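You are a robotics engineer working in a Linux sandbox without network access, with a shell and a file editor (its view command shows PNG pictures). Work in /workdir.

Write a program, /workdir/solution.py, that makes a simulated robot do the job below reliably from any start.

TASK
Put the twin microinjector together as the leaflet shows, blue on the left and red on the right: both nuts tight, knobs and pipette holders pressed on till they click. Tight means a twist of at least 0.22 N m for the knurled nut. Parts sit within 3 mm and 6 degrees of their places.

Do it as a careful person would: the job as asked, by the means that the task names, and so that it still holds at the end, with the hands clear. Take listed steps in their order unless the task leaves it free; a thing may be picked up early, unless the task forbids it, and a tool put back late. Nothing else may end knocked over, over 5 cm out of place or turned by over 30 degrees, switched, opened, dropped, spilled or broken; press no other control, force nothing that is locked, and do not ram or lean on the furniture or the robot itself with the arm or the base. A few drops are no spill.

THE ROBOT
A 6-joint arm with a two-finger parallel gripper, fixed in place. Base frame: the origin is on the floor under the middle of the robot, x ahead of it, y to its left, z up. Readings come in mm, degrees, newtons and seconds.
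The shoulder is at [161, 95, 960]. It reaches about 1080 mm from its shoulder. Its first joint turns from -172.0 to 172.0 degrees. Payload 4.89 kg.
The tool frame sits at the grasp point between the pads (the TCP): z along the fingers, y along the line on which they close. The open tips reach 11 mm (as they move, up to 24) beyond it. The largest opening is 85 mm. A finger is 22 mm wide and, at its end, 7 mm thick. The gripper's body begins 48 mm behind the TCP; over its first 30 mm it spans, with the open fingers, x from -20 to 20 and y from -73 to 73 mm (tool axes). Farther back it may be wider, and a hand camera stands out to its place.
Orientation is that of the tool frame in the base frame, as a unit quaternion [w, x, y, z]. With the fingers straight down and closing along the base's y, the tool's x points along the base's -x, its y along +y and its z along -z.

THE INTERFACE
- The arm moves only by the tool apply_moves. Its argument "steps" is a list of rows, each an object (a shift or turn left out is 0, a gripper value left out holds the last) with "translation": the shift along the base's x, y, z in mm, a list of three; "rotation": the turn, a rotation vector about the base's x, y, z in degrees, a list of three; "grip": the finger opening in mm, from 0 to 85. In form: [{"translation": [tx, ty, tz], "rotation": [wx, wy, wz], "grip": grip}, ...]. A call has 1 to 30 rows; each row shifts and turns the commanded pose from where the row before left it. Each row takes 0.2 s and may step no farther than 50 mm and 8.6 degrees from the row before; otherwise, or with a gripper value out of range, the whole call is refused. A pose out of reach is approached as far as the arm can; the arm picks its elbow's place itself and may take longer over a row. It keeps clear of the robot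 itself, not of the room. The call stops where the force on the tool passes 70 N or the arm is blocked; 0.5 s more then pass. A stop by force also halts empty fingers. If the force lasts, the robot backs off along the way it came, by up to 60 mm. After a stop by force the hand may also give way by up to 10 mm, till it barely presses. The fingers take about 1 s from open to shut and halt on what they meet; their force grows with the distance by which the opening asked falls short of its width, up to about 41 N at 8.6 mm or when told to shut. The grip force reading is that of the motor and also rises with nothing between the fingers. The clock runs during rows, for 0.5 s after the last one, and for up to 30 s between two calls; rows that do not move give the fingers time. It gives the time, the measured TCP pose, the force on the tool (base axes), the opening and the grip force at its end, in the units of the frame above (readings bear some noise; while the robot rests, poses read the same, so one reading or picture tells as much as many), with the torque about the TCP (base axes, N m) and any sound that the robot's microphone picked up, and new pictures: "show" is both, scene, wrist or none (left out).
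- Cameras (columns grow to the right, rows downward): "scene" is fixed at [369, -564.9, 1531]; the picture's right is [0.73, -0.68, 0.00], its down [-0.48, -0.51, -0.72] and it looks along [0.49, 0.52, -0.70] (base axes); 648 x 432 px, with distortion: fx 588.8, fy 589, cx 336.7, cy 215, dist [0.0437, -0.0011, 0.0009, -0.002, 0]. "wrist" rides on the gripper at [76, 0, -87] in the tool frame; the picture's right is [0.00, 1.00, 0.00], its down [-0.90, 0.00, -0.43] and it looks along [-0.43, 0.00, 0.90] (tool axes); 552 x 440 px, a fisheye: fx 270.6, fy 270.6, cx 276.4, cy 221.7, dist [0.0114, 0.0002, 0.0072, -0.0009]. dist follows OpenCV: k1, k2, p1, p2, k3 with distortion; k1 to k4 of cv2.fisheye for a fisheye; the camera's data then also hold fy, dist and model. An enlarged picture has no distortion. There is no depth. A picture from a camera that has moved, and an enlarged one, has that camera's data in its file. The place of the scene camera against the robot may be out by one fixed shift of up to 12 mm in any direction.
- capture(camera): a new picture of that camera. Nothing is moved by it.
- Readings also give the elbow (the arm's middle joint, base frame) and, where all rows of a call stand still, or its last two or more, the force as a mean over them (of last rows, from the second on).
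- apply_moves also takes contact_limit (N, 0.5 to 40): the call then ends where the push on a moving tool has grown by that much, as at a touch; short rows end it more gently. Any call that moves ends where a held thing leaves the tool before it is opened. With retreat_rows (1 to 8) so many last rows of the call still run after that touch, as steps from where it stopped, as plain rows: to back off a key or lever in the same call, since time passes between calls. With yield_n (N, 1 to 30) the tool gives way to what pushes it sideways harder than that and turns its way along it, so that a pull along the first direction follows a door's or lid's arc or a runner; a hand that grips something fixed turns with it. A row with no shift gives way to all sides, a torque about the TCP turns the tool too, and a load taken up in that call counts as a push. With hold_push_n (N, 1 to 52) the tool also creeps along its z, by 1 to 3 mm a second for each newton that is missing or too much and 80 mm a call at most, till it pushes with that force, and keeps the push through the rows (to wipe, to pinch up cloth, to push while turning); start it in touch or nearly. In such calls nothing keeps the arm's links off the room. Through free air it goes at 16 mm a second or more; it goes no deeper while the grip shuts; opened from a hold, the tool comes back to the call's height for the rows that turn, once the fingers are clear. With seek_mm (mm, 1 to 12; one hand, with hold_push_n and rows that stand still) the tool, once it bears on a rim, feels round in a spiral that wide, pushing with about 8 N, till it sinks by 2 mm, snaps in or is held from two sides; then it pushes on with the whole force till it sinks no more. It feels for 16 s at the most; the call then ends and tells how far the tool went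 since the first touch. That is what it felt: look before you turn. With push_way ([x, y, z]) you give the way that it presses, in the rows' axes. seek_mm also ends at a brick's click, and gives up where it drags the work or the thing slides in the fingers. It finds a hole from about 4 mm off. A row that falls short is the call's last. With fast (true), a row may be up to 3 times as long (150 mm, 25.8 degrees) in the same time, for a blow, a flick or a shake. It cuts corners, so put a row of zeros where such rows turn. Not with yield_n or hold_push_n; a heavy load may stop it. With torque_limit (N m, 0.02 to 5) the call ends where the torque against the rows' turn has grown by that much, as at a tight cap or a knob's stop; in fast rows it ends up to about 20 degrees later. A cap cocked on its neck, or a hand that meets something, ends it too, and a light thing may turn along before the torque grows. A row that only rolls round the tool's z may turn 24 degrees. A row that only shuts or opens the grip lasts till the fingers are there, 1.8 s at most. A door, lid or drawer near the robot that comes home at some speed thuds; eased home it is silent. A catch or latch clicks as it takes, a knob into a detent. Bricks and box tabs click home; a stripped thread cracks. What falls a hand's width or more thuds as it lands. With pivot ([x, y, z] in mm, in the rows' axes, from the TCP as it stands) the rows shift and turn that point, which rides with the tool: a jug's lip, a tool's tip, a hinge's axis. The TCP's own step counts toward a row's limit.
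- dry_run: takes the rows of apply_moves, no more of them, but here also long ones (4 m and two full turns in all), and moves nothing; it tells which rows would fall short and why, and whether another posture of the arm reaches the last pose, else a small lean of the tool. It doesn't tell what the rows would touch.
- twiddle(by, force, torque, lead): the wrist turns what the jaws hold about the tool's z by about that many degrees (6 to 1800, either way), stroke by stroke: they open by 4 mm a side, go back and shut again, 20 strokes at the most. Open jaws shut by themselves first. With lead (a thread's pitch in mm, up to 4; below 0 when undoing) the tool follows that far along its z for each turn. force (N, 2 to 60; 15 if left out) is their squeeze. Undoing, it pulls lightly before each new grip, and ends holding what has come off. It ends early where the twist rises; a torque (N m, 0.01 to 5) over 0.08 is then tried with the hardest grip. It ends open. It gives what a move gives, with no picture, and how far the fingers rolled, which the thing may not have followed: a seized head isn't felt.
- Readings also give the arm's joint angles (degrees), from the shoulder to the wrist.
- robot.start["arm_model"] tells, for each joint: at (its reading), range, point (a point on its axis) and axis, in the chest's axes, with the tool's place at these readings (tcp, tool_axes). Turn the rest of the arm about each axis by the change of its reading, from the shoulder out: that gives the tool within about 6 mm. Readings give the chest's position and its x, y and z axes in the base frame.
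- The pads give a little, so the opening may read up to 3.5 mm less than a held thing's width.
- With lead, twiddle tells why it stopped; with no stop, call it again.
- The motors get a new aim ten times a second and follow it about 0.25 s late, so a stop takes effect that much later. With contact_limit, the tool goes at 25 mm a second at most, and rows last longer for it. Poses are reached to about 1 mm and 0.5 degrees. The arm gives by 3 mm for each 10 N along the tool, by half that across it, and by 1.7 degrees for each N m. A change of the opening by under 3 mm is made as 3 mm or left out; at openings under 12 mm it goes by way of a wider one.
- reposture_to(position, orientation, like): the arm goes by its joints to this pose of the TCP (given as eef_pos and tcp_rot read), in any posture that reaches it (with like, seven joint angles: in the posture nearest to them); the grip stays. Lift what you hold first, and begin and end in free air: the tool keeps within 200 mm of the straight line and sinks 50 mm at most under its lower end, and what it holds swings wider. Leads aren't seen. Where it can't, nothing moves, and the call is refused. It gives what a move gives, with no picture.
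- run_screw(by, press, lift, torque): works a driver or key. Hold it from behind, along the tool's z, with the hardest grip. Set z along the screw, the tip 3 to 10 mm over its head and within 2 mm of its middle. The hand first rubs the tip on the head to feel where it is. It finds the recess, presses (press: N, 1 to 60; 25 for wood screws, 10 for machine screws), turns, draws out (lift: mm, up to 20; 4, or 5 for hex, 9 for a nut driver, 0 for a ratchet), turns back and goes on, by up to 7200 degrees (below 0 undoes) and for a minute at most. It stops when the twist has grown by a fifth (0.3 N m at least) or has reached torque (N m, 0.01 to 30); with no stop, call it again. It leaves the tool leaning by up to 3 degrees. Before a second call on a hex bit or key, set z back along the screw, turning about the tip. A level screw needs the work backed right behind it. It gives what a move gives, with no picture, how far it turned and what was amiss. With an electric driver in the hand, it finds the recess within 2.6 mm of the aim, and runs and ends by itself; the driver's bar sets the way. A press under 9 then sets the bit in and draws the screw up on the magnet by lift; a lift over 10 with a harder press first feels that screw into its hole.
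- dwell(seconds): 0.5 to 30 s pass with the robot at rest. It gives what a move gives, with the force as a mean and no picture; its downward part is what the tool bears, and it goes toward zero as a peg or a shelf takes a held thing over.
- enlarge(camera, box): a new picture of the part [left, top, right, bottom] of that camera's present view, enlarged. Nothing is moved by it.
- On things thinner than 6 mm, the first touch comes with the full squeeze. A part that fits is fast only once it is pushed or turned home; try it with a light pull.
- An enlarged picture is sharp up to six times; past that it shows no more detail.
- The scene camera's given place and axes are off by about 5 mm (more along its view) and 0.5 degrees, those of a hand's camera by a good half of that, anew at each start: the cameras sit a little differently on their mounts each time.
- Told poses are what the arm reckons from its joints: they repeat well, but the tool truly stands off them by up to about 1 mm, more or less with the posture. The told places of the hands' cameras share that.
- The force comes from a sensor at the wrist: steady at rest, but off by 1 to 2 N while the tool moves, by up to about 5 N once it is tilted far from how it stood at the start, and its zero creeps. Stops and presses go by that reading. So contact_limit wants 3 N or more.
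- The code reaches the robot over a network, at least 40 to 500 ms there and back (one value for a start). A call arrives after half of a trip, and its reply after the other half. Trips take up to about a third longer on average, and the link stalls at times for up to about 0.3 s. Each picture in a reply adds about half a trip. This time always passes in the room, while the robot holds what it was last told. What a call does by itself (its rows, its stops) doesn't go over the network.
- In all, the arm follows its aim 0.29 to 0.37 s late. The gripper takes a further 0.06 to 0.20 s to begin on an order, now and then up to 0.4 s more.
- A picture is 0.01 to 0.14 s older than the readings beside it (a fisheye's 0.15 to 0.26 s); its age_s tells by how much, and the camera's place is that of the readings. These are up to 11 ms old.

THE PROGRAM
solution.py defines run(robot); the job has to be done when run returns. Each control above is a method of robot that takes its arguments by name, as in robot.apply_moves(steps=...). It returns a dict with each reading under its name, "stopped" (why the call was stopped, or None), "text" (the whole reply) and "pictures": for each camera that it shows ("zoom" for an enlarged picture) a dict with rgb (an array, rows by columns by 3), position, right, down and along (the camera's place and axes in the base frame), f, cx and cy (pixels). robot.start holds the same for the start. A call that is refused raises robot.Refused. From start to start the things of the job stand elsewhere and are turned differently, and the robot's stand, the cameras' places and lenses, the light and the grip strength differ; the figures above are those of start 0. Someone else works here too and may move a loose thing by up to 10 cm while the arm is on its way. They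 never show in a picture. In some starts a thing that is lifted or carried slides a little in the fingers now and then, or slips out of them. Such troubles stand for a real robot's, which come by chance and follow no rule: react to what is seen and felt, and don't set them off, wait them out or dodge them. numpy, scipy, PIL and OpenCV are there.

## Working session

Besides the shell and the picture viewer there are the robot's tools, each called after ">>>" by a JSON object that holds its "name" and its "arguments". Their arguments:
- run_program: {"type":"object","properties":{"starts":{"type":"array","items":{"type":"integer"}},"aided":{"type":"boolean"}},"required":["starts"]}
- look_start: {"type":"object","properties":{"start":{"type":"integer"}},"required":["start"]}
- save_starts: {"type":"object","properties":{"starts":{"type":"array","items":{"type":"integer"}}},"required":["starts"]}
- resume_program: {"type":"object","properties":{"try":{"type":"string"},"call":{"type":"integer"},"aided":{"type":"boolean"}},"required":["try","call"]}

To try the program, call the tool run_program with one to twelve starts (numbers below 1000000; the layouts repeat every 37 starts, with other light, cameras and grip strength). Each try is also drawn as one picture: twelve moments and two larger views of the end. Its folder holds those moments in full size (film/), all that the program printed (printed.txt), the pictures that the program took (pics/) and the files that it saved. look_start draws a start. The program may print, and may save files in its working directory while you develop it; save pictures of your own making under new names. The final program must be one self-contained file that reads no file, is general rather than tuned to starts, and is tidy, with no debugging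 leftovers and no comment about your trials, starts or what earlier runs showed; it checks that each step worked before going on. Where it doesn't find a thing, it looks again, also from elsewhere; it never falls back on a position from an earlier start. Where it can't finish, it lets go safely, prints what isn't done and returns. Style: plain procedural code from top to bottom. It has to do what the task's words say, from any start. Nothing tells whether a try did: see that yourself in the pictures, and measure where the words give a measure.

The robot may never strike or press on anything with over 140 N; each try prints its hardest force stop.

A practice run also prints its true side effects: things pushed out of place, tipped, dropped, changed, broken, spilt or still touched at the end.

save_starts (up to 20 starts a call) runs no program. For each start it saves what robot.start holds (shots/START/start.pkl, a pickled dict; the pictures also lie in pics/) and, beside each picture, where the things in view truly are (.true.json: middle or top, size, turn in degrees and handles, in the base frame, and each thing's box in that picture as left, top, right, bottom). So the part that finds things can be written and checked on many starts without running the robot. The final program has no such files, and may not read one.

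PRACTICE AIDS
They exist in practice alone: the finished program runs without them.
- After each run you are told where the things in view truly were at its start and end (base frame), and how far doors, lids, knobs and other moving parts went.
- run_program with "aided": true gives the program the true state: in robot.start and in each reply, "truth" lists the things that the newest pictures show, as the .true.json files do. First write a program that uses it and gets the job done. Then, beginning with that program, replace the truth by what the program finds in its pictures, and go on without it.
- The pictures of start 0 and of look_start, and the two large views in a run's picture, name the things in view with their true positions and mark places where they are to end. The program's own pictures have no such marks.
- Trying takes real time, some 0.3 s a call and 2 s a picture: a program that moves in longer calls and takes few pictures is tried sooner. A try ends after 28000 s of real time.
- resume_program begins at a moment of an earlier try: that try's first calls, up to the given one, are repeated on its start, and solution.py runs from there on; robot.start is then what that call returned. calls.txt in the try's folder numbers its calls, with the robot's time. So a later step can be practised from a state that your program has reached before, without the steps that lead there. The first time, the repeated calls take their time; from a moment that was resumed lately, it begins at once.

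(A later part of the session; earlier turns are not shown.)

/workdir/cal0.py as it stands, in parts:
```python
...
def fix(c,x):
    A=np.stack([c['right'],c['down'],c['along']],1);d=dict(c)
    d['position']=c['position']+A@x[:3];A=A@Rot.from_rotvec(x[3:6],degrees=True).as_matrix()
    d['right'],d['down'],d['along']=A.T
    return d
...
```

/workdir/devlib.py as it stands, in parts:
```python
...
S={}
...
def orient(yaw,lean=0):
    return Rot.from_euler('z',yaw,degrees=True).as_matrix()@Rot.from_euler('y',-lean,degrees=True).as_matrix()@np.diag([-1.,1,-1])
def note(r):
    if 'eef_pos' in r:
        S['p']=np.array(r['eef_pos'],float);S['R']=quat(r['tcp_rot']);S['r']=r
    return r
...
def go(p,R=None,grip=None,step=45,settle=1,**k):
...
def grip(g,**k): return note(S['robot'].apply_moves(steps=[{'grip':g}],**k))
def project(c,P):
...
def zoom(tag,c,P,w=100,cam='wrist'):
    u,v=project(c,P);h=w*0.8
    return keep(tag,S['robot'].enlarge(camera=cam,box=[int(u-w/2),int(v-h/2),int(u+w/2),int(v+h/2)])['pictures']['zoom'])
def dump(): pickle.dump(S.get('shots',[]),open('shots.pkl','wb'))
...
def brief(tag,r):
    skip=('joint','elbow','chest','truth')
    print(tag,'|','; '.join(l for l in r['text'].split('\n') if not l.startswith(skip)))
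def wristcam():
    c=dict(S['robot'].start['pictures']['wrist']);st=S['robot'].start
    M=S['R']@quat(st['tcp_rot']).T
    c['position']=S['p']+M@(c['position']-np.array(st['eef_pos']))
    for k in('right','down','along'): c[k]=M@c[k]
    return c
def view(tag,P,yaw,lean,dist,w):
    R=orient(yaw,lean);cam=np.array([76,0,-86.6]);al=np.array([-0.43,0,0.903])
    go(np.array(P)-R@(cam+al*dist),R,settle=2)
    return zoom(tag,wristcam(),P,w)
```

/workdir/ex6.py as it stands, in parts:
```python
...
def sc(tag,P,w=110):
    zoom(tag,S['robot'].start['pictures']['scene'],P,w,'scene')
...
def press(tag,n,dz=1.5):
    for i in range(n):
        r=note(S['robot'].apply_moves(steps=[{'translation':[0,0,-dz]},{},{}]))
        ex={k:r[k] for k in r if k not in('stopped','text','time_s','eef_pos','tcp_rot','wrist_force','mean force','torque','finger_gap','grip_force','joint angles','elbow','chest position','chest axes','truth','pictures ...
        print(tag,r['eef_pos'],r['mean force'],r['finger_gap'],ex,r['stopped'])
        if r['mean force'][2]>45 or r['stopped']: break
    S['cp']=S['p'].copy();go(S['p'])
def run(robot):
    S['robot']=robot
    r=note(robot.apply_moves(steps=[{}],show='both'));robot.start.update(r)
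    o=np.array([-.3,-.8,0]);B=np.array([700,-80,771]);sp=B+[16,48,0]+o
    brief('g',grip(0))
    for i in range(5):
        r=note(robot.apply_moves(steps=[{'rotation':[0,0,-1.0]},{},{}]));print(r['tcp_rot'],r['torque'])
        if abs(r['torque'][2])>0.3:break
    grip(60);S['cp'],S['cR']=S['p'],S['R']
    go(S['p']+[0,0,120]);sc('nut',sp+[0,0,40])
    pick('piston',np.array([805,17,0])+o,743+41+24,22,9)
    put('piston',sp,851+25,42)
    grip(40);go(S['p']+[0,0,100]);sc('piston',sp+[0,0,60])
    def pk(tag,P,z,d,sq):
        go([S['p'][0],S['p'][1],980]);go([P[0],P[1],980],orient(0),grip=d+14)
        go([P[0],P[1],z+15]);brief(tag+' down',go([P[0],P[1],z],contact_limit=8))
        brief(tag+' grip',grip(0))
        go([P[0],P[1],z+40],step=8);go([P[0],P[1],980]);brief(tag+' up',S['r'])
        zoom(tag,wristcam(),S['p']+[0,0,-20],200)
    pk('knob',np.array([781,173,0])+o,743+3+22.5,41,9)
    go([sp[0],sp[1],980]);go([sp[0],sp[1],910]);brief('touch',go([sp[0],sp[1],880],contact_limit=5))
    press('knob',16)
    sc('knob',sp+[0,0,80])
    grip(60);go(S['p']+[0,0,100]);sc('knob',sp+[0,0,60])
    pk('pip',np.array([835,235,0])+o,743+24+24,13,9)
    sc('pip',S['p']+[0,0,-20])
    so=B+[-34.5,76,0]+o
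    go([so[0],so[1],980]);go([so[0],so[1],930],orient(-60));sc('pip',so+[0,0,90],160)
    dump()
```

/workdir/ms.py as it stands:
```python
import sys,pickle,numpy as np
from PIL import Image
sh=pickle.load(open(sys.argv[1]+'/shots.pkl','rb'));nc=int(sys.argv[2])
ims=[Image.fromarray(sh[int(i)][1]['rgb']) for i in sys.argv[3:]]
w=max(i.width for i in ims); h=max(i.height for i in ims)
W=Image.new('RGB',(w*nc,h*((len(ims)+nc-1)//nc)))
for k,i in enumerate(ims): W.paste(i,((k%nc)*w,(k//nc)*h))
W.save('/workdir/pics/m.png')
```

```bash
cd /workdir; head -24 runs/010_start12/printed.txt | cut -c1-200; tail -1 runs/010_start12/calls.txt; python3 - <<'E'
s=open('/workdir/ex6.py').read()
s=s[:s.index('def run')]
s+='''
def run(robot):
    S['robot']=robot
    r=note(robot.apply_moves(steps=[{}],show='both'));robot.start.update(r)
    o=np.array([-.3,-.8,0]);B=np.array([700,-80,771]);sp=B+[16,48,0]+o
    so=B+[-34.5,76,0]+o
    # holder: bottom 747 at TCP 790.4
    dz=790.4-747
    go([so[0],so[1],930],orient(0))
    go([so[0],so[1],785+dz+25]);sc('pip',so+[0,0,70],130);zoom('pip',wristcam(),S['p']+[0,0,-20],200)
    brief('touch',go([so[0],so[1],760+dz],contact_limit=5))
    press('pip',16)
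    sc('pip',so+[0,0,70],130)
    for i in range(3):
        r=note(robot.apply_moves(steps=[{'translation':[0,0,1]},{},{}]));print('pull',r['eef_pos'],r['mean force'])
    go(S['p']);grip(30);go([so[0],so[1],980])
    def pk(tag,P,z,d,sq):
        go([S['p'][0],S['p'][1],980]);go([P[0],P[1],980],orient(0),grip=d+14)
        go([P[0],P[1],z+15]);go([P[0],P[1],z],contact_limit=8)
        brief(tag+' grip',grip(0))
        go([P[0],P[1],z+40],step=8);go([P[0],P[1],980])
        zoom(tag,wristcam(),S['p']+[0,0,-20],200)
    pk('knob',np.array([840,110,0])+o,743+3+22.5,41,9)
    go([sp[0],sp[1],980]);go([sp[0],sp[1],910]);brief('touch',go([sp[0],sp[1],880],contact_limit=5))
    press('knob',16)
    sc('knob',sp+[0,0,80])
    for i in range(3):
        r=note(robot.apply_moves(steps=[{'translation':[0,0,1]},{},{}]));print('pull',r['eef_pos'],r['mean force'])
    go(S['p'])
    grip(60);go(S['p']+[0,0,100]);sc('knob',sp+[0,0,60])
    dump()
'''
open('/workdir/ex7.py','w').write(s)
E
cat devlib.py ex7.py > solution.py
```

```text
g | time_s: 220.5; eef_pos: [715.6, -32.8, 814.3]; tcp_rot: [-0.002, 0.125, 0.992, 0.005]; wrist_force: [0.4, -0.1, -0.1]; mean force: [0.66, 0.6, -0.01]; torque: [-0.2, 0.11, -0.2]; finger_gap: 41.2;
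[-0.002, 0.131, 0.991, 0.005] [-0.03, 0.07, 0.18]
[-0.002, 0.138, 0.99, 0.005] [0.0, 0.1, 0.34]
shot 0 nut
piston down | time_s: 235.7; eef_pos: [804.5, 16.4, 807.7]; tcp_rot: [0.002, 0.002, 1.0, 0.002]; wrist_force: [0.5, 0.6, 0.4]; torque: [-0.07, 0.07, 0.0]; finger_gap: 36.0; grip_force: 0.1
piston grip | time_s: 238.2; eef_pos: [804.5, 16.5, 807.9]; tcp_rot: [0.002, 0.001, 1.0, 0.002]; wrist_force: [0.4, 0.6, 0.7]; mean force: [0.54, 0.76, 0.45]; torque: [-0.08, 0.08, 0.01]; finger_gap: 
piston up | time_s: 240.2; eef_pos: [804.5, 16.6, 930.1]; tcp_rot: [0.002, 0.001, 1.0, 0.002]; wrist_force: [0.4, 0.7, -0.9]; torque: [-0.1, 0.05, -0.02]; finger_gap: 21.6; grip_force: 47.8
shot 1 piston
shot 2 piston
piston to 920.0 [715.4, -32.5, 919.7] [0.3, 0.8, -0.1] [-0.1, 0.05, 0.01] None []
piston to 911.6 [715.6, -32.8, 912.5] [0.4, 0.6, 2.5] [-0.08, 0.04, 0.0] None []
piston to 903.2 [715.4, -32.7, 906.4] [0.8, 0.3, 6.8] [-0.06, 0.13, 0.01] None []
piston to 894.8 [715.3, -32.8, 897.4] [0.3, 0.5, 6.5] [-0.05, 0.06, 0.02] None []
piston to 886.4 [715.4, -32.7, 889.1] [-0.2, 0.7, 6.6] [-0.06, 0.03, 0.01] None []
piston to 878.0 [715.5, -32.9, 880.9] [-0.1, 0.9, 6.7] [-0.09, 0.07, 0.0] None []
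piston to 876 [715.1, -32.9, 878.5] [0.2, 1.0, 7.2] [-0.12, 0.04, 0.0] None []
piston to 874 [715.2, -32.9, 877.0] [0.7, 0.8, 7.1] [-0.09, 0.1, 0.0] None []
piston to 872 [715.4, -33.0, 875.6] [0.4, 0.7, 9.3] [-0.05, 0.14, 0.01] None []
piston end | time_s: 259.7; eef_pos: [715.4, -33.0, 875.6]; tcp_rot: [0.002, 0.001, 1.0, 0.002]; wrist_force: [0.4, 0.7, 9.3]; torque: [-0.05, 0.14, 0.01]; finger_gap: 21.6; grip_force: 47.8
shot 3 piston
knob down | time_s: 273.2; eef_pos: [780.7, 172.1, 768.3]; tcp_rot: [0.002, 0.001, 1.0, 0.002]; wrist_force: [1.0, 0.8, 0.8]; torque: [-0.1, 0.14, 0.02]; finger_gap: 55.2; grip_force: 0.0
knob grip | time_s: 275.3; eef_pos: [780.7, 172.1, 768.4]; tcp_rot: [0.002, 0.001, 1.0, 0.002]; wrist_force: [1.0, 1.3, 0.8]; mean force: [0.7, 0.87, 0.76]; torque: [-0.18, 0.14, 0.01]; finger_gap: 0.
knob up | time_s: 279.7; eef_pos: [780.6, 172.2, 980.0]; tcp_rot: [0.002, 0.001, 1.0, 0.002]; wrist_force: [0.2, 0.8, -0.9]; torque: [-0.09, 0.03, -0.01]; finger_gap: 0.0; grip_force: 39.3
shot 4 knob
140 342.4 s enlarge
```

>>> {"name": "resume_program", "arguments": {"try": "runs/010_start12", "call": 140}}

```text
start 12: the program ran to its end; ended at 458 s after 66 calls; force stops 0; side effects: none; picture: runs/011_start12/film.png
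truly, at the start (base frame, mm): seal ring middle [644.0, 150.0, 747.0], turned 18.0 degrees; injector barrel middle [880.0, 102.0, 774.0], turned 44.0 degrees; blue piston middle [805.0, 17.0, 774.0], turned -103.0 degrees; seal ring middle [707.0, -239.0, 747.0], turned 147.0 degrees; injector barrel middle [751.0, -321.0, 774.0], turned 12.0 degrees; red piston middle [886.0, -326.0, 774.0], turned 6.0 degrees; knurled nut middle [698.0, 214.0, 756.0], turned -52.0 degrees; blue knob middle [781.0, 173.0, 752.0], turned -154.0 degrees; blue pipette holder middle [835.0, 235.0, 793.0], turned -90.0 degrees; knurled nut middle [819.0, -223.0, 756.0], turned -161.0 degrees; red knob middle [810.0, -407.0, 752.0], turned 158.0 degrees; red pipette holder middle [805.0, -320.0, 793.0], turned -90.0 degrees; injector base middle [700.0, -80.0, 771.0], turned -90.0 degrees; injector kit board middle [775.0, -80.0, 761.0], turned -90.0 degrees
truly, at the end (base frame, mm): injector barrel middle [717.0, -32.0, 820.0], turned 44.0 degrees; blue piston middle [717.0, -32.0, 842.0], turned -105.0 degrees; seal ring middle [707.0, -239.0, 747.0], turned 147.0 degrees; injector barrel middle [751.0, -321.0, 774.0], turned 12.0 degrees; red piston middle [886.0, -326.0, 774.0], turned 6.0 degrees; knurled nut middle [717.0, -32.0, 784.0], turned -61.0 degrees; blue knob middle [717.0, -32.0, 872.0], turned -164.0 degrees; blue pipette holder middle [667.0, -4.0, 813.0], turned -91.0 degrees; knurled nut middle [819.0, -223.0, 756.0], turned -161.0 degrees; red knob middle [810.0, -407.0, 752.0], turned 158.0 degrees; red pipette holder middle [805.0, -320.0, 793.0], turned -90.0 degrees; injector base middle [700.0, -80.0, 771.0], turned -90.0 degrees; injector kit board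 middle [775.0, -80.0, 761.0], turned -90.0 degrees; microinjector leaflet middle [1042.0, -100.0, 868.0], turned -90.0 degrees
2 {} None
pip [665.7, -4.8, 816.1] [0.81, 1.81, 7.46] 13.2 {} None
pip [665.5, -5.0, 815.5] [-0.18, 2.0, 11.0] 13.2 {} None
pip [665.5, -5.0, 815.0] [-0.85, 2.14, 13.46] 13.2 {} None
pip [665.8, -5.0, 814.4] [-1.47, 2.33, 15.91] 13.2 {} None
pip [665.8, -5.0, 813.9] [-2.06, 2.46, 18.33] 13.2 {} None
pip [665.6, -5.0, 810.5] [-0.33, 2.51, 13.76] 13.2 {'heard': 'snap'} None
pip [665.5, -5.0, 810.5] [-0.62, 2.54, 15.38] 13.2 {} None
pip [665.6, -5.0, 810.5] [-1.78, 2.83, 19.88] 13.2 {} None
pip [665.6, -5.0, 810.5] [-2.38, 3.05, 22.37] 13.2 {} None
pip [665.6, -5.0, 810.4] [-3.47, 3.37, 27.05] 13.2 {} None
shot 2 pip
pull [665.6, -4.9, 810.4] [-2.91, 3.31, 24.86]
pull [665.6, -4.9, 810.4] [-2.34, 3.15, 22.58]
pull [665.6, -5.0, 810.4] [-1.77, 2.98, 20.28]
knob grip | time_s: 405.4; eef_pos: [839.3, 109.5, 764.9]; tcp_rot: [0.002, -0.003, 1.0, -0.002]; wrist_force: [-0.4, -0.5, 11.5]; mean force: [-1.06, 1.07, 10.92]; torque: [0.03, 0.23, -0.04]; finger_gap: 41.2; grip_force: 47.4
shot 3 knob
touch | time_s: 416.5; eef_pos: [715.7, -32.5, 886.2]; tcp_rot: [-0.001, -0.002, 1.0, -0.002]; wrist_force: [0.2, 0.5, 1.3]; torque: [-0.07, -0.01, 0.0]; finger_gap: 41.2; grip_force: 47.0; stopped in row 1: the force on the tool changed by as much as was asked; the commanded pose now lies on the row's line, as far along as the tool got
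knob [715.3, -32.7, 886.1] [1.56, 0.63, 4.22] 41.2 {} None
knob [715.5, -32.4, 886.1] [0.08, -0.72, 6.51] 41.2 {} None
knob [715.3, -32.8, 886.0] [1.02, 0.99, 8.65] 41.2 {} None
knob [715.8, -32.4, 886.0] [-0.83, -0.34, 12.65] 41.2 {} None
knob [715.8, -33.0, 885.9] [0.12, 1.17, 14.69] 41.2 {} None
knob [715.7, -33.0, 884.9] [-0.37, -0.28, 17.18] 41.2 {'heard': 'snap'} None
knob [715.7, -33.0, 884.9] [-0.45, -0.63, 18.96] 41.2 {} None
knob [715.7, -33.0, 884.9] [-1.33, -0.5, 23.16] 41.2 {} None
knob [715.7, -33.0, 884.8] [-1.7, -0.35, 25.13] 41.2 {} None
knob [715.8, -32.9, 883.1] [-1.25, -0.43, 25.86] 40.8 {} None
knob [715.8, -32.9, 883.1] [-1.88, -0.39, 27.3] 40.8 {} None
knob [715.9, -32.8, 882.9] [-2.75, -0.03, 31.3] 40.8 {} None
knob [716.0, -32.8, 882.9] [-3.31, 0.02, 33.67] 40.8 {} None
knob [716.1, -32.8, 882.8] [-4.25, 0.22, 37.74] 40.8 {} None
knob [716.4, -32.7, 882.3] [-4.51, 0.22, 39.15] 40.8 {} None
knob [716.6, -33.0, 881.1] [-2.33, 0.86, 40.39] 40.8 {} None
shot 4 knob
pull [716.8, -33.0, 880.8] [-1.72, 0.78, 37.53]
pull [716.8, -33.0, 880.8] [-1.21, 0.65, 35.33]
pull [716.8, -33.0, 880.8] [-0.78, 0.49, 33.25]
shot 5 knob
```

```bash
cd /workdir; d=$(ls -d runs/* | tail -1); cut -c1-230 $d/printed.txt; python3 ms.py $d 3 0 1 2 3 4 5
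```

```text
shot 0 pip
shot 1 pip
touch | time_s: 353.3; eef_pos: [665.8, -4.8, 820.0]; tcp_rot: [0.0, 0.001, 1.0, 0.002]; wrist_force: [2.6, 0.5, -4.2]; torque: [-0.11, -0.07, -0.01]; finger_gap: 13.2; grip_force: 48.7; stopped in row 2: the force on the tool cha
pip [665.7, -4.9, 820.5] [2.58, 1.07, -1.17] 13.2 {} None
pip [665.7, -4.9, 820.5] [2.43, 1.46, 1.29] 13.2 {} None
pip [665.7, -4.9, 819.7] [2.07, 1.8, 4.04] 13.2 {} None
pip [665.5, -4.9, 819.0] [2.07, 1.91, 4.14] 13.2 {} None
pip [665.5, -5.1, 817.2] [1.76, 1.61, 4.14] 13.2 {} None
pip [665.7, -4.8, 816.4] [1.2, 1.79, 6.01] 13.2 {} None
pip [665.7, -4.8, 816.1] [0.81, 1.81, 7.46] 13.2 {} None
pip [665.5, -5.0, 815.5] [-0.18, 2.0, 11.0] 13.2 {} None
pip [665.5, -5.0, 815.0] [-0.85, 2.14, 13.46] 13.2 {} None
pip [665.8, -5.0, 814.4] [-1.47, 2.33, 15.91] 13.2 {} None
pip [665.8, -5.0, 813.9] [-2.06, 2.46, 18.33] 13.2 {} None
pip [665.6, -5.0, 810.5] [-0.33, 2.51, 13.76] 13.2 {'heard': 'snap'} None
pip [665.5, -5.0, 810.5] [-0.62, 2.54, 15.38] 13.2 {} None
pip [665.6, -5.0, 810.5] [-1.78, 2.83, 19.88] 13.2 {} None
pip [665.6, -5.0, 810.5] [-2.38, 3.05, 22.37] 13.2 {} None
pip [665.6, -5.0, 810.4] [-3.47, 3.37, 27.05] 13.2 {} None
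shot 2 pip
pull [665.6, -4.9, 810.4] [-2.91, 3.31, 24.86]
pull [665.6, -4.9, 810.4] [-2.34, 3.15, 22.58]
pull [665.6, -5.0, 810.4] [-1.77, 2.98, 20.28]
knob grip | time_s: 405.4; eef_pos: [839.3, 109.5, 764.9]; tcp_rot: [0.002, -0.003, 1.0, -0.002]; wrist_force: [-0.4, -0.5, 11.5]; mean force: [-1.06, 1.07, 10.92]; torque: [0.03, 0.23, -0.04]; finger_gap: 41.2; grip_force: 47.4
shot 3 knob
touch | time_s: 416.5; eef_pos: [715.7, -32.5, 886.2]; tcp_rot: [-0.001, -0.002, 1.0, -0.002]; wrist_force: [0.2, 0.5, 1.3]; torque: [-0.07, -0.01, 0.0]; finger_gap: 41.2; grip_force: 47.0; stopped in row 1: the force on the tool 
knob [715.3, -32.7, 886.1] [1.56, 0.63, 4.22] 41.2 {} None
knob [715.5, -32.4, 886.1] [0.08, -0.72, 6.51] 41.2 {} None
knob [715.3, -32.8, 886.0] [1.02, 0.99, 8.65] 41.2 {} None
knob [715.8, -32.4, 886.0] [-0.83, -0.34, 12.65] 41.2 {} None
knob [715.8, -33.0, 885.9] [0.12, 1.17, 14.69] 41.2 {} None
knob [715.7, -33.0, 884.9] [-0.37, -0.28, 17.18] 41.2 {'heard': 'snap'} None
knob [715.7, -33.0, 884.9] [-0.45, -0.63, 18.96] 41.2 {} None
knob [715.7, -33.0, 884.9] [-1.33, -0.5, 23.16] 41.2 {} None
knob [715.7, -33.0, 884.8] [-1.7, -0.35, 25.13] 41.2 {} None
knob [715.8, -32.9, 883.1] [-1.25, -0.43, 25.86] 40.8 {} None
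knob [715.8, -32.9, 883.1] [-1.88, -0.39, 27.3] 40.8 {} None
knob [715.9, -32.8, 882.9] [-2.75, -0.03, 31.3] 40.8 {} None
knob [716.0, -32.8, 882.9] [-3.31, 0.02, 33.67] 40.8 {} None
knob [716.1, -32.8, 882.8] [-4.25, 0.22, 37.74] 40.8 {} None
knob [716.4, -32.7, 882.3] [-4.51, 0.22, 39.15] 40.8 {} None
knob [716.6, -33.0, 881.1] [-2.33, 0.86, 40.39] 40.8 {} None
shot 4 knob
pull [716.8, -33.0, 880.8] [-1.72, 0.78, 37.53]
pull [716.8, -33.0, 880.8] [-1.21, 0.65, 35.33]
pull [716.8, -33.0, 880.8] [-0.78, 0.49, 33.25]
shot 5 knob
```

View /workdir/pics/m.png

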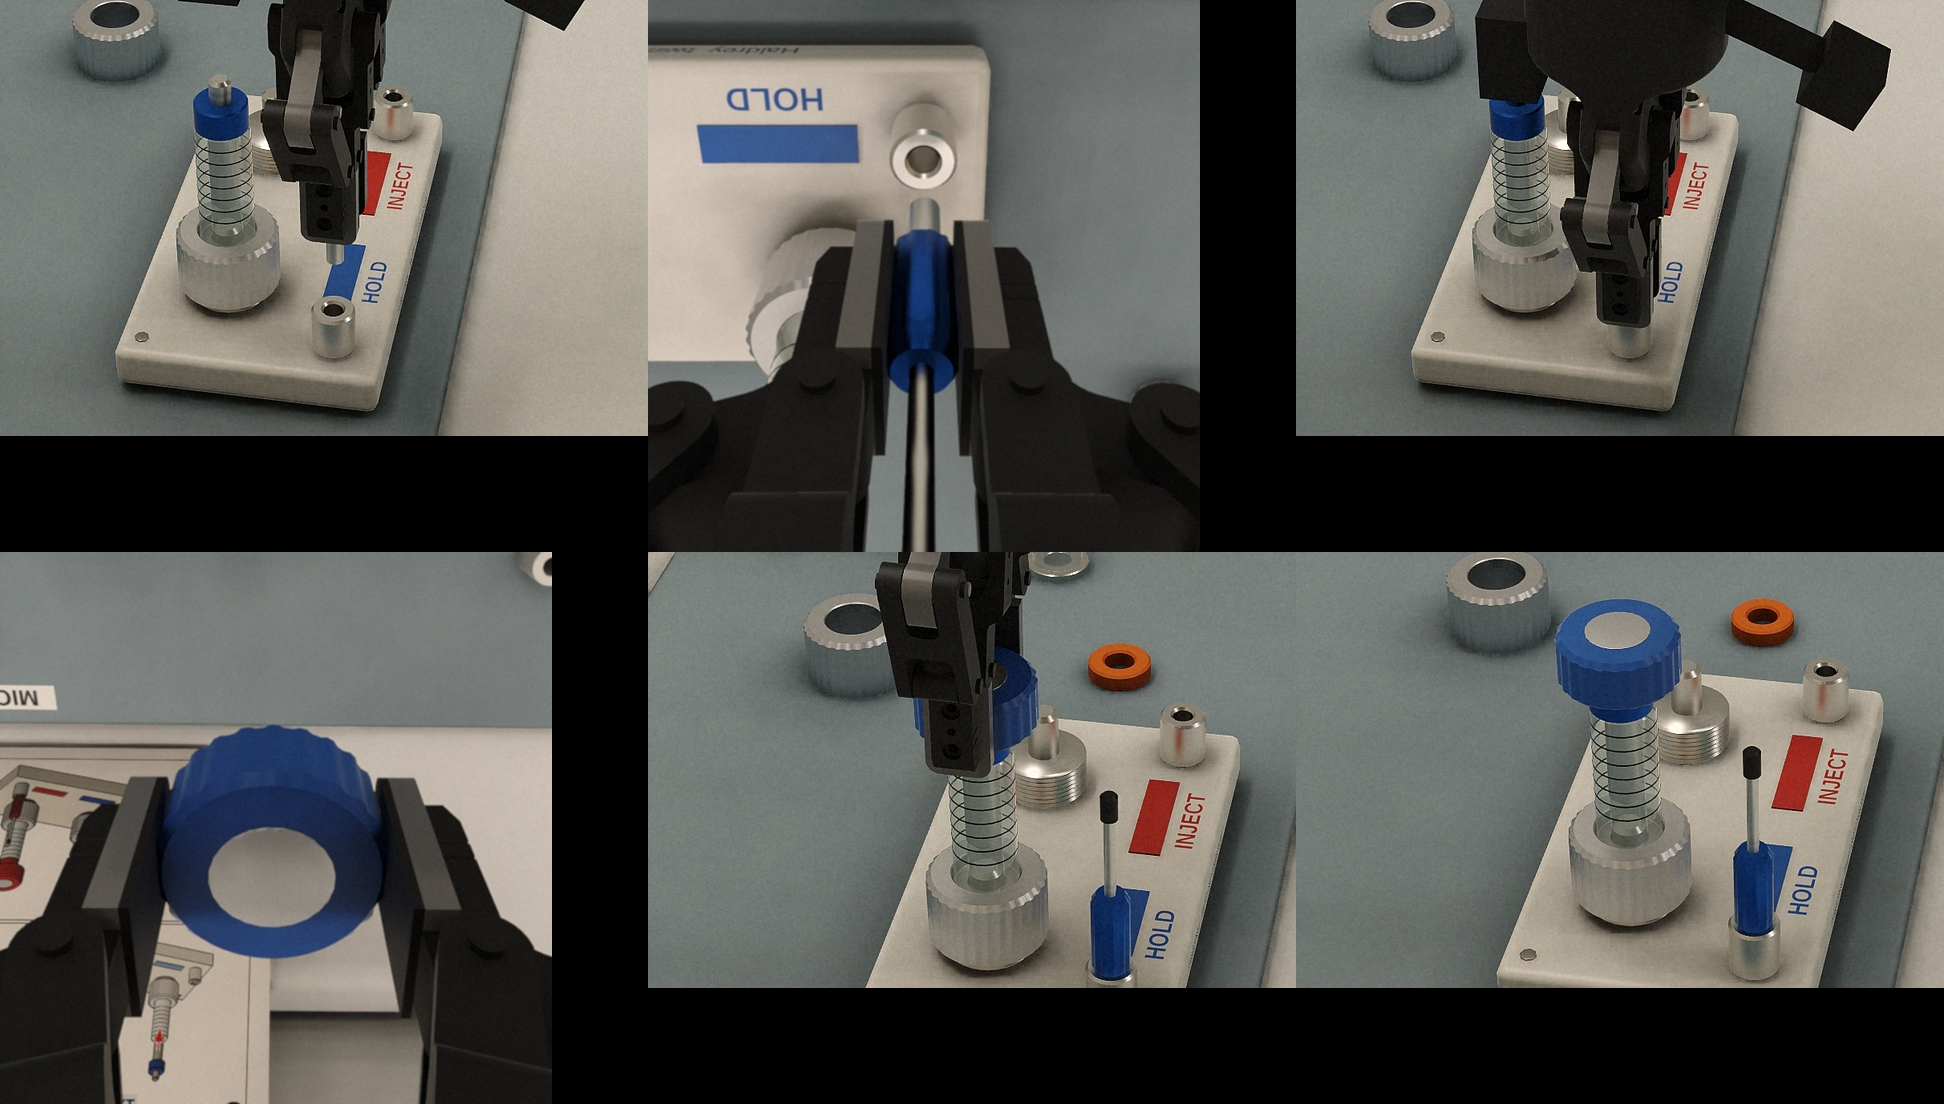

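```bash
cd /workdir
cat > ex8.py <<'E'
def run(robot):
    S['robot']=robot;note(robot.start)
    c=robot.start['pictures']['scene']
    P=np.array([690,40,1000.])
    d=P-c['position'];d/=np.linalg.norm(d)
    z=np.array([0,0,-1.]);z-=d*(z@d);z/=np.linalg.norm(z)
    for nm,x in (('x',-d),('y',np.cross(d,z))):
        if nm=='y' and x[0]>0: x=-x
        R=np.stack([x,np.cross(z,x),z],1)
        for g in ((85,42,13) if nm=='x' else (42,)):
            go(P,R,grip=g,settle=6);zoom(nm,c,S['p']-R[:,2]*75,170,'scene')
    go([700,-80,1000],orient(0),grip=85)
    view('leaf',[1040,-100,850],0,25,480,330)
    view('leaf',[1040,-100,850],30,25,480,330)
    view('board',[775,-80,743],0,-10,420,480)
    dump()
E
cat devlib.py ex8.py > solution.py
```

```text
(no output)
```

>>> {"name": "run_program", "arguments": {"starts": [12]}}

```text
start 12: the program ran to its end; ended at 30 s after 15 calls; force stops 0; side effects: none; picture: runs/012_start12/film.png
truly, at the start (base frame, mm): seal ring middle [644.0, 150.0, 747.0], turned 18.0 degrees; injector barrel middle [880.0, 102.0, 774.0], turned 44.0 degrees; blue piston middle [805.0, 17.0, 774.0], turned -103.0 degrees; seal ring middle [707.0, -239.0, 747.0], turned 147.0 degrees; injector barrel middle [751.0, -321.0, 774.0], turned 12.0 degrees; red piston middle [886.0, -326.0, 774.0], turned 6.0 degrees; knurled nut middle [698.0, 214.0, 756.0], turned -52.0 degrees; blue knob middle [781.0, 173.0, 752.0], turned -154.0 degrees; blue pipette holder middle [835.0, 235.0, 793.0], turned -90.0 degrees; knurled nut middle [819.0, -223.0, 756.0], turned -161.0 degrees; red knob middle [810.0, -407.0, 752.0], turned 158.0 degrees; red pipette holder middle [805.0, -320.0, 793.0], turned -90.0 degrees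; injector base middle [700.0, -80.0, 771.0], turned -90.0 degrees; injector kit board middle [775.0, -80.0, 761.0], turned -90.0 degrees
truly, at the end (base frame, mm): seal ring middle [644.0, 150.0, 747.0], turned 18.0 degrees; injector barrel middle [880.0, 102.0, 774.0], turned 44.0 degrees; blue piston middle [805.0, 17.0, 774.0], turned -103.0 degrees; seal ring middle [707.0, -239.0, 747.0], turned 147.0 degrees; injector barrel middle [751.0, -321.0, 774.0], turned 12.0 degrees; red piston middle [886.0, -326.0, 774.0], turned 6.0 degrees; knurled nut middle [698.0, 214.0, 756.0], turned -52.0 degrees; blue knob middle [781.0, 173.0, 752.0], turned -154.0 degrees; blue pipette holder middle [835.0, 235.0, 793.0], turned -90.0 degrees; knurled nut middle [819.0, -223.0, 756.0], turned -161.0 degrees; red knob middle [810.0, -407.0, 752.0], turned 158.0 degrees; red pipette holder middle [805.0, -320.0, 793.0], turned -90.0 degrees; injector base middle [700.0, -80.0, 771.0], turned -90.0 degrees; injector kit board middle [775.0, -80.0, 761.0], turned -90.0 degrees; microinjector leaflet middle [1042.0, -100.0, 868.0], turned -90.0 degrees
shot 0 x
shot 1 x
shot 2 x
shot 3 y
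shot 4 leaf
shot 5 leaf
shot 6 board
```

```bash
cd /workdir; d=$(ls -d runs/* | tail -1); cat > grid.py <<E
import pickle,numpy as np,cv2
from devlib import *
sh=pickle.load(open('$d/shots.pkl','rb'))
out=[]
for tag,c,p,R in sh[:4]:
    k=2.4
    a,z=np.meshgrid(np.arange(-110,110,1/k),np.arange(-200,45,1/k))
    P=p+a[...,None]*R[:,1 if tag=='x' else 0]+z[...,None]*R[:,2]
    im=cv2.remap(c['rgb'],project(c,P).astype(np.float32),None,cv2.INTER_CUBIC)
    im=(255*(im/255.)**0.55).astype(np.uint8)
    for v in range(-100,101,20): cv2.line(im,(int((v+110)*k),0),(int((v+110)*k),2000),(255,0,0) if v else (0,255,0),1);cv2.putText(im,str(v),(int((v+110)*k),12),0,.4,(0,0,255))
    for v in range(-200,41,20): cv2.line(im,(0,int((v+200)*k)),(2000,int((v+200)*k)),(255,0,0) if v else (0,255,0),1);cv2.putText(im,str(v),(0,int((v+200)*k)),0,.4,(0,0,255))
    out.append(im)
cv2.imwrite('pics/m.png',np.vstack([np.hstack(out[:2]),np.hstack(out[2:])])[...,::-1])
E
python3 grid.py; cp pics/m.png pics/m2.png; python3 ms.py $d 3 4 5 6
```

```text
(no output)
```

View /workdir/pics/m2.png

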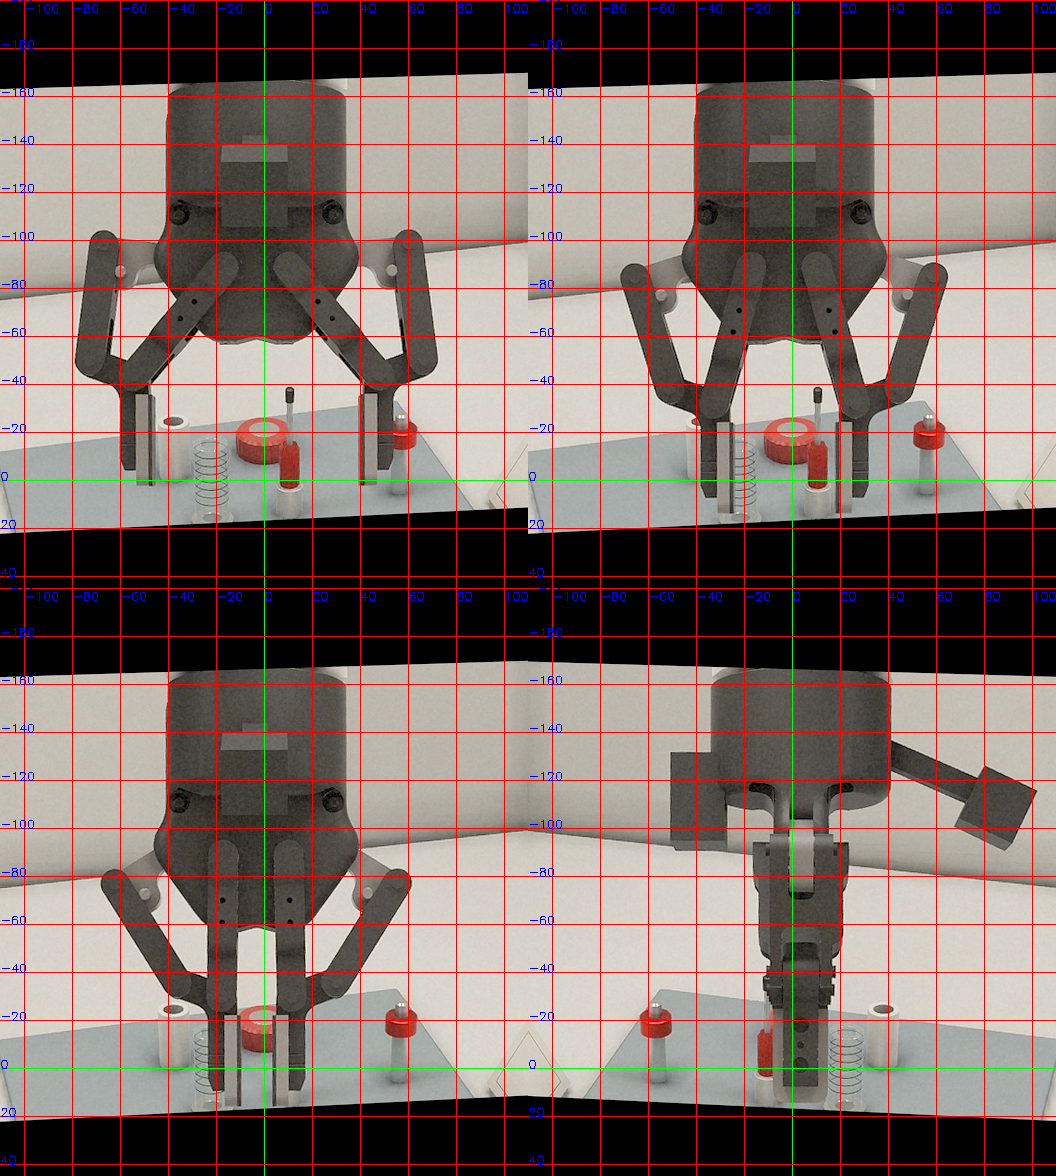

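View /workdir/pics/m.png

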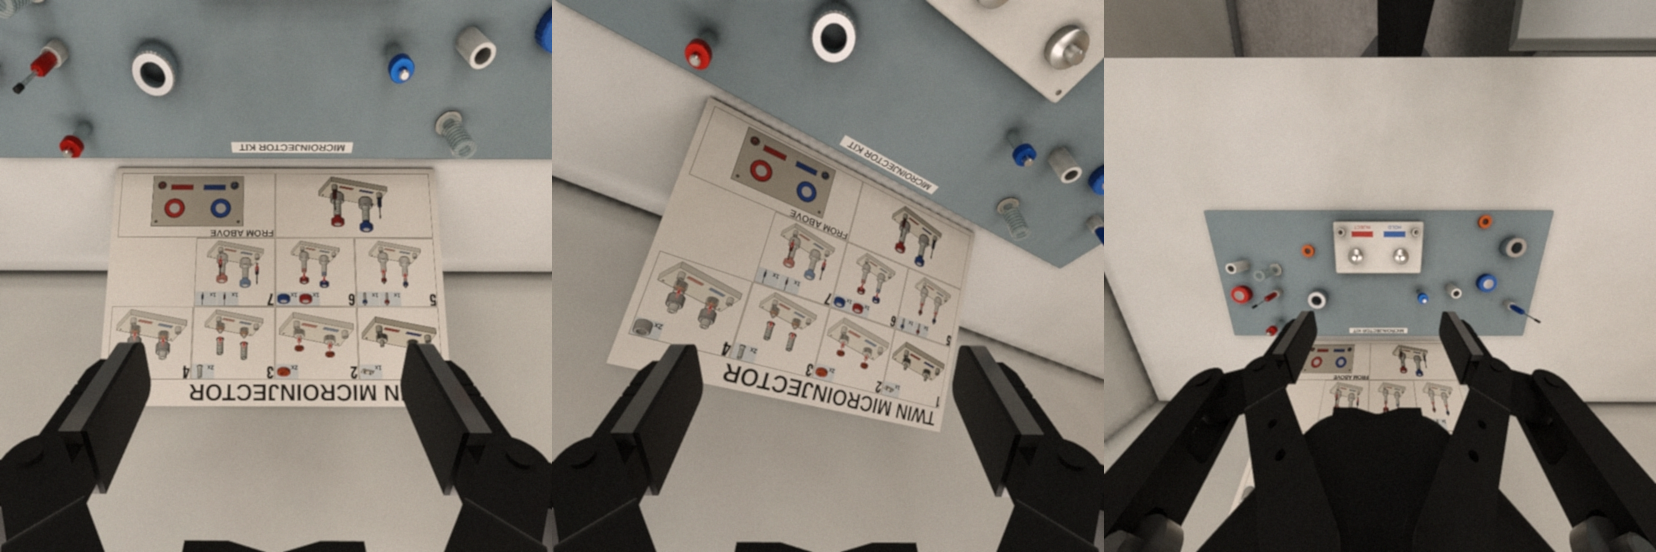

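```bash
cd /workdir; python3 - <<'E'
import pickle,numpy as np
np.set_printoptions(precision=1,suppress=True)
sh=pickle.load(open('runs/012_start12/shots.pkl','rb'))
from cal0 import fix
x=np.load('cal12.npy')
def ray(c,u,v): return c['along']+c['right']*(u-c['cx'])/c['f']+c['down']*(v-c['cy'])/c['f']
def onz(c,u,v,z):
    d=ray(c,u,v);return c['position']+d*(z-c['position'][2])/d[2]-[700,-80,0]
a,b,c=[fix(sh[i][1],x[:6]) for i in (4,5,6)]
print('leaf bottom',onz(a,118,168,737),onz(a,433,168,737),onz(b,158,97,737),onz(b,423,228,737))
print('leaf top',onz(b,54,363,1001),onz(b,388,431,1001),onz(a,300,407,1001))
print('board',onz(c,100,210,743),onz(c,449,210,743),onz(c,129,335,743),onz(c,421,335,743))
print('tube',onz(a,481,54,787),onz(b,520,174,787),onz(c,351.5,293.5,787),onz(c,127.5,269,787))
print('wall',onz(a,50,270,735))
E
python3 - <<'E'
import pickle,numpy as np,cv2
from devlib import *
out=[]
import json
for s,B in ((0,(800,-30)),(5,(700,-80)),(8,(750,20)),(22,(800,20)),(11,(750,20)),(17,(800,-30))):
    c=pickle.load(open(f'/workdir/shots/{s}/start.pkl','rb'))['pictures']['scene']
    v,u=np.meshgrid(np.arange(450,-450,-1.4),np.arange(330,-150,-1.4))
    im=cv2.remap(c['rgb'],project(c,np.stack([u+B[0],v+B[1],u*0+743],-1)).astype(np.float32),None,1)
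    for (a,b) in ((75,157),(20,-320),(135,315),(105,-240),(245,190),(245,-230),(-80,380),(230,-380),(230,380),(-80,-380)):
        cv2.circle(im,(int((450-b)/1.4),int((330-a)/1.4)),7,(0,255,0),1)
    out.append(im)
cv2.imwrite('/workdir/pics/m.png',np.vstack([np.hstack(out[i:i+2]) for i in (0,2,4)])[...,::-1])
E
```

```text
leaf bottom [ 244.824 -229.98   737.   ] [243.079 188.653 737.   ] [ 243.559 -230.173  737.   ] [234.054 181.778 737.   ]
leaf top [ 389.119 -230.82  1001.   ] [ 385.098  182.29  1001.   ] [ 392.438    9.055 1001.   ]
board [ -80.892 -377.195  743.   ] [-81.814 377.522 743.   ] [ 226.25  -381.334  743.   ] [225.372 385.15  743.   ]
tube [ 90.625 167.344 787.   ] [ 90.026 168.601 787.   ] [ 93.949 168.6   787.   ] [  39.854 -308.813  787.   ]
wall [ 454.859 -421.361  735.   ]
```

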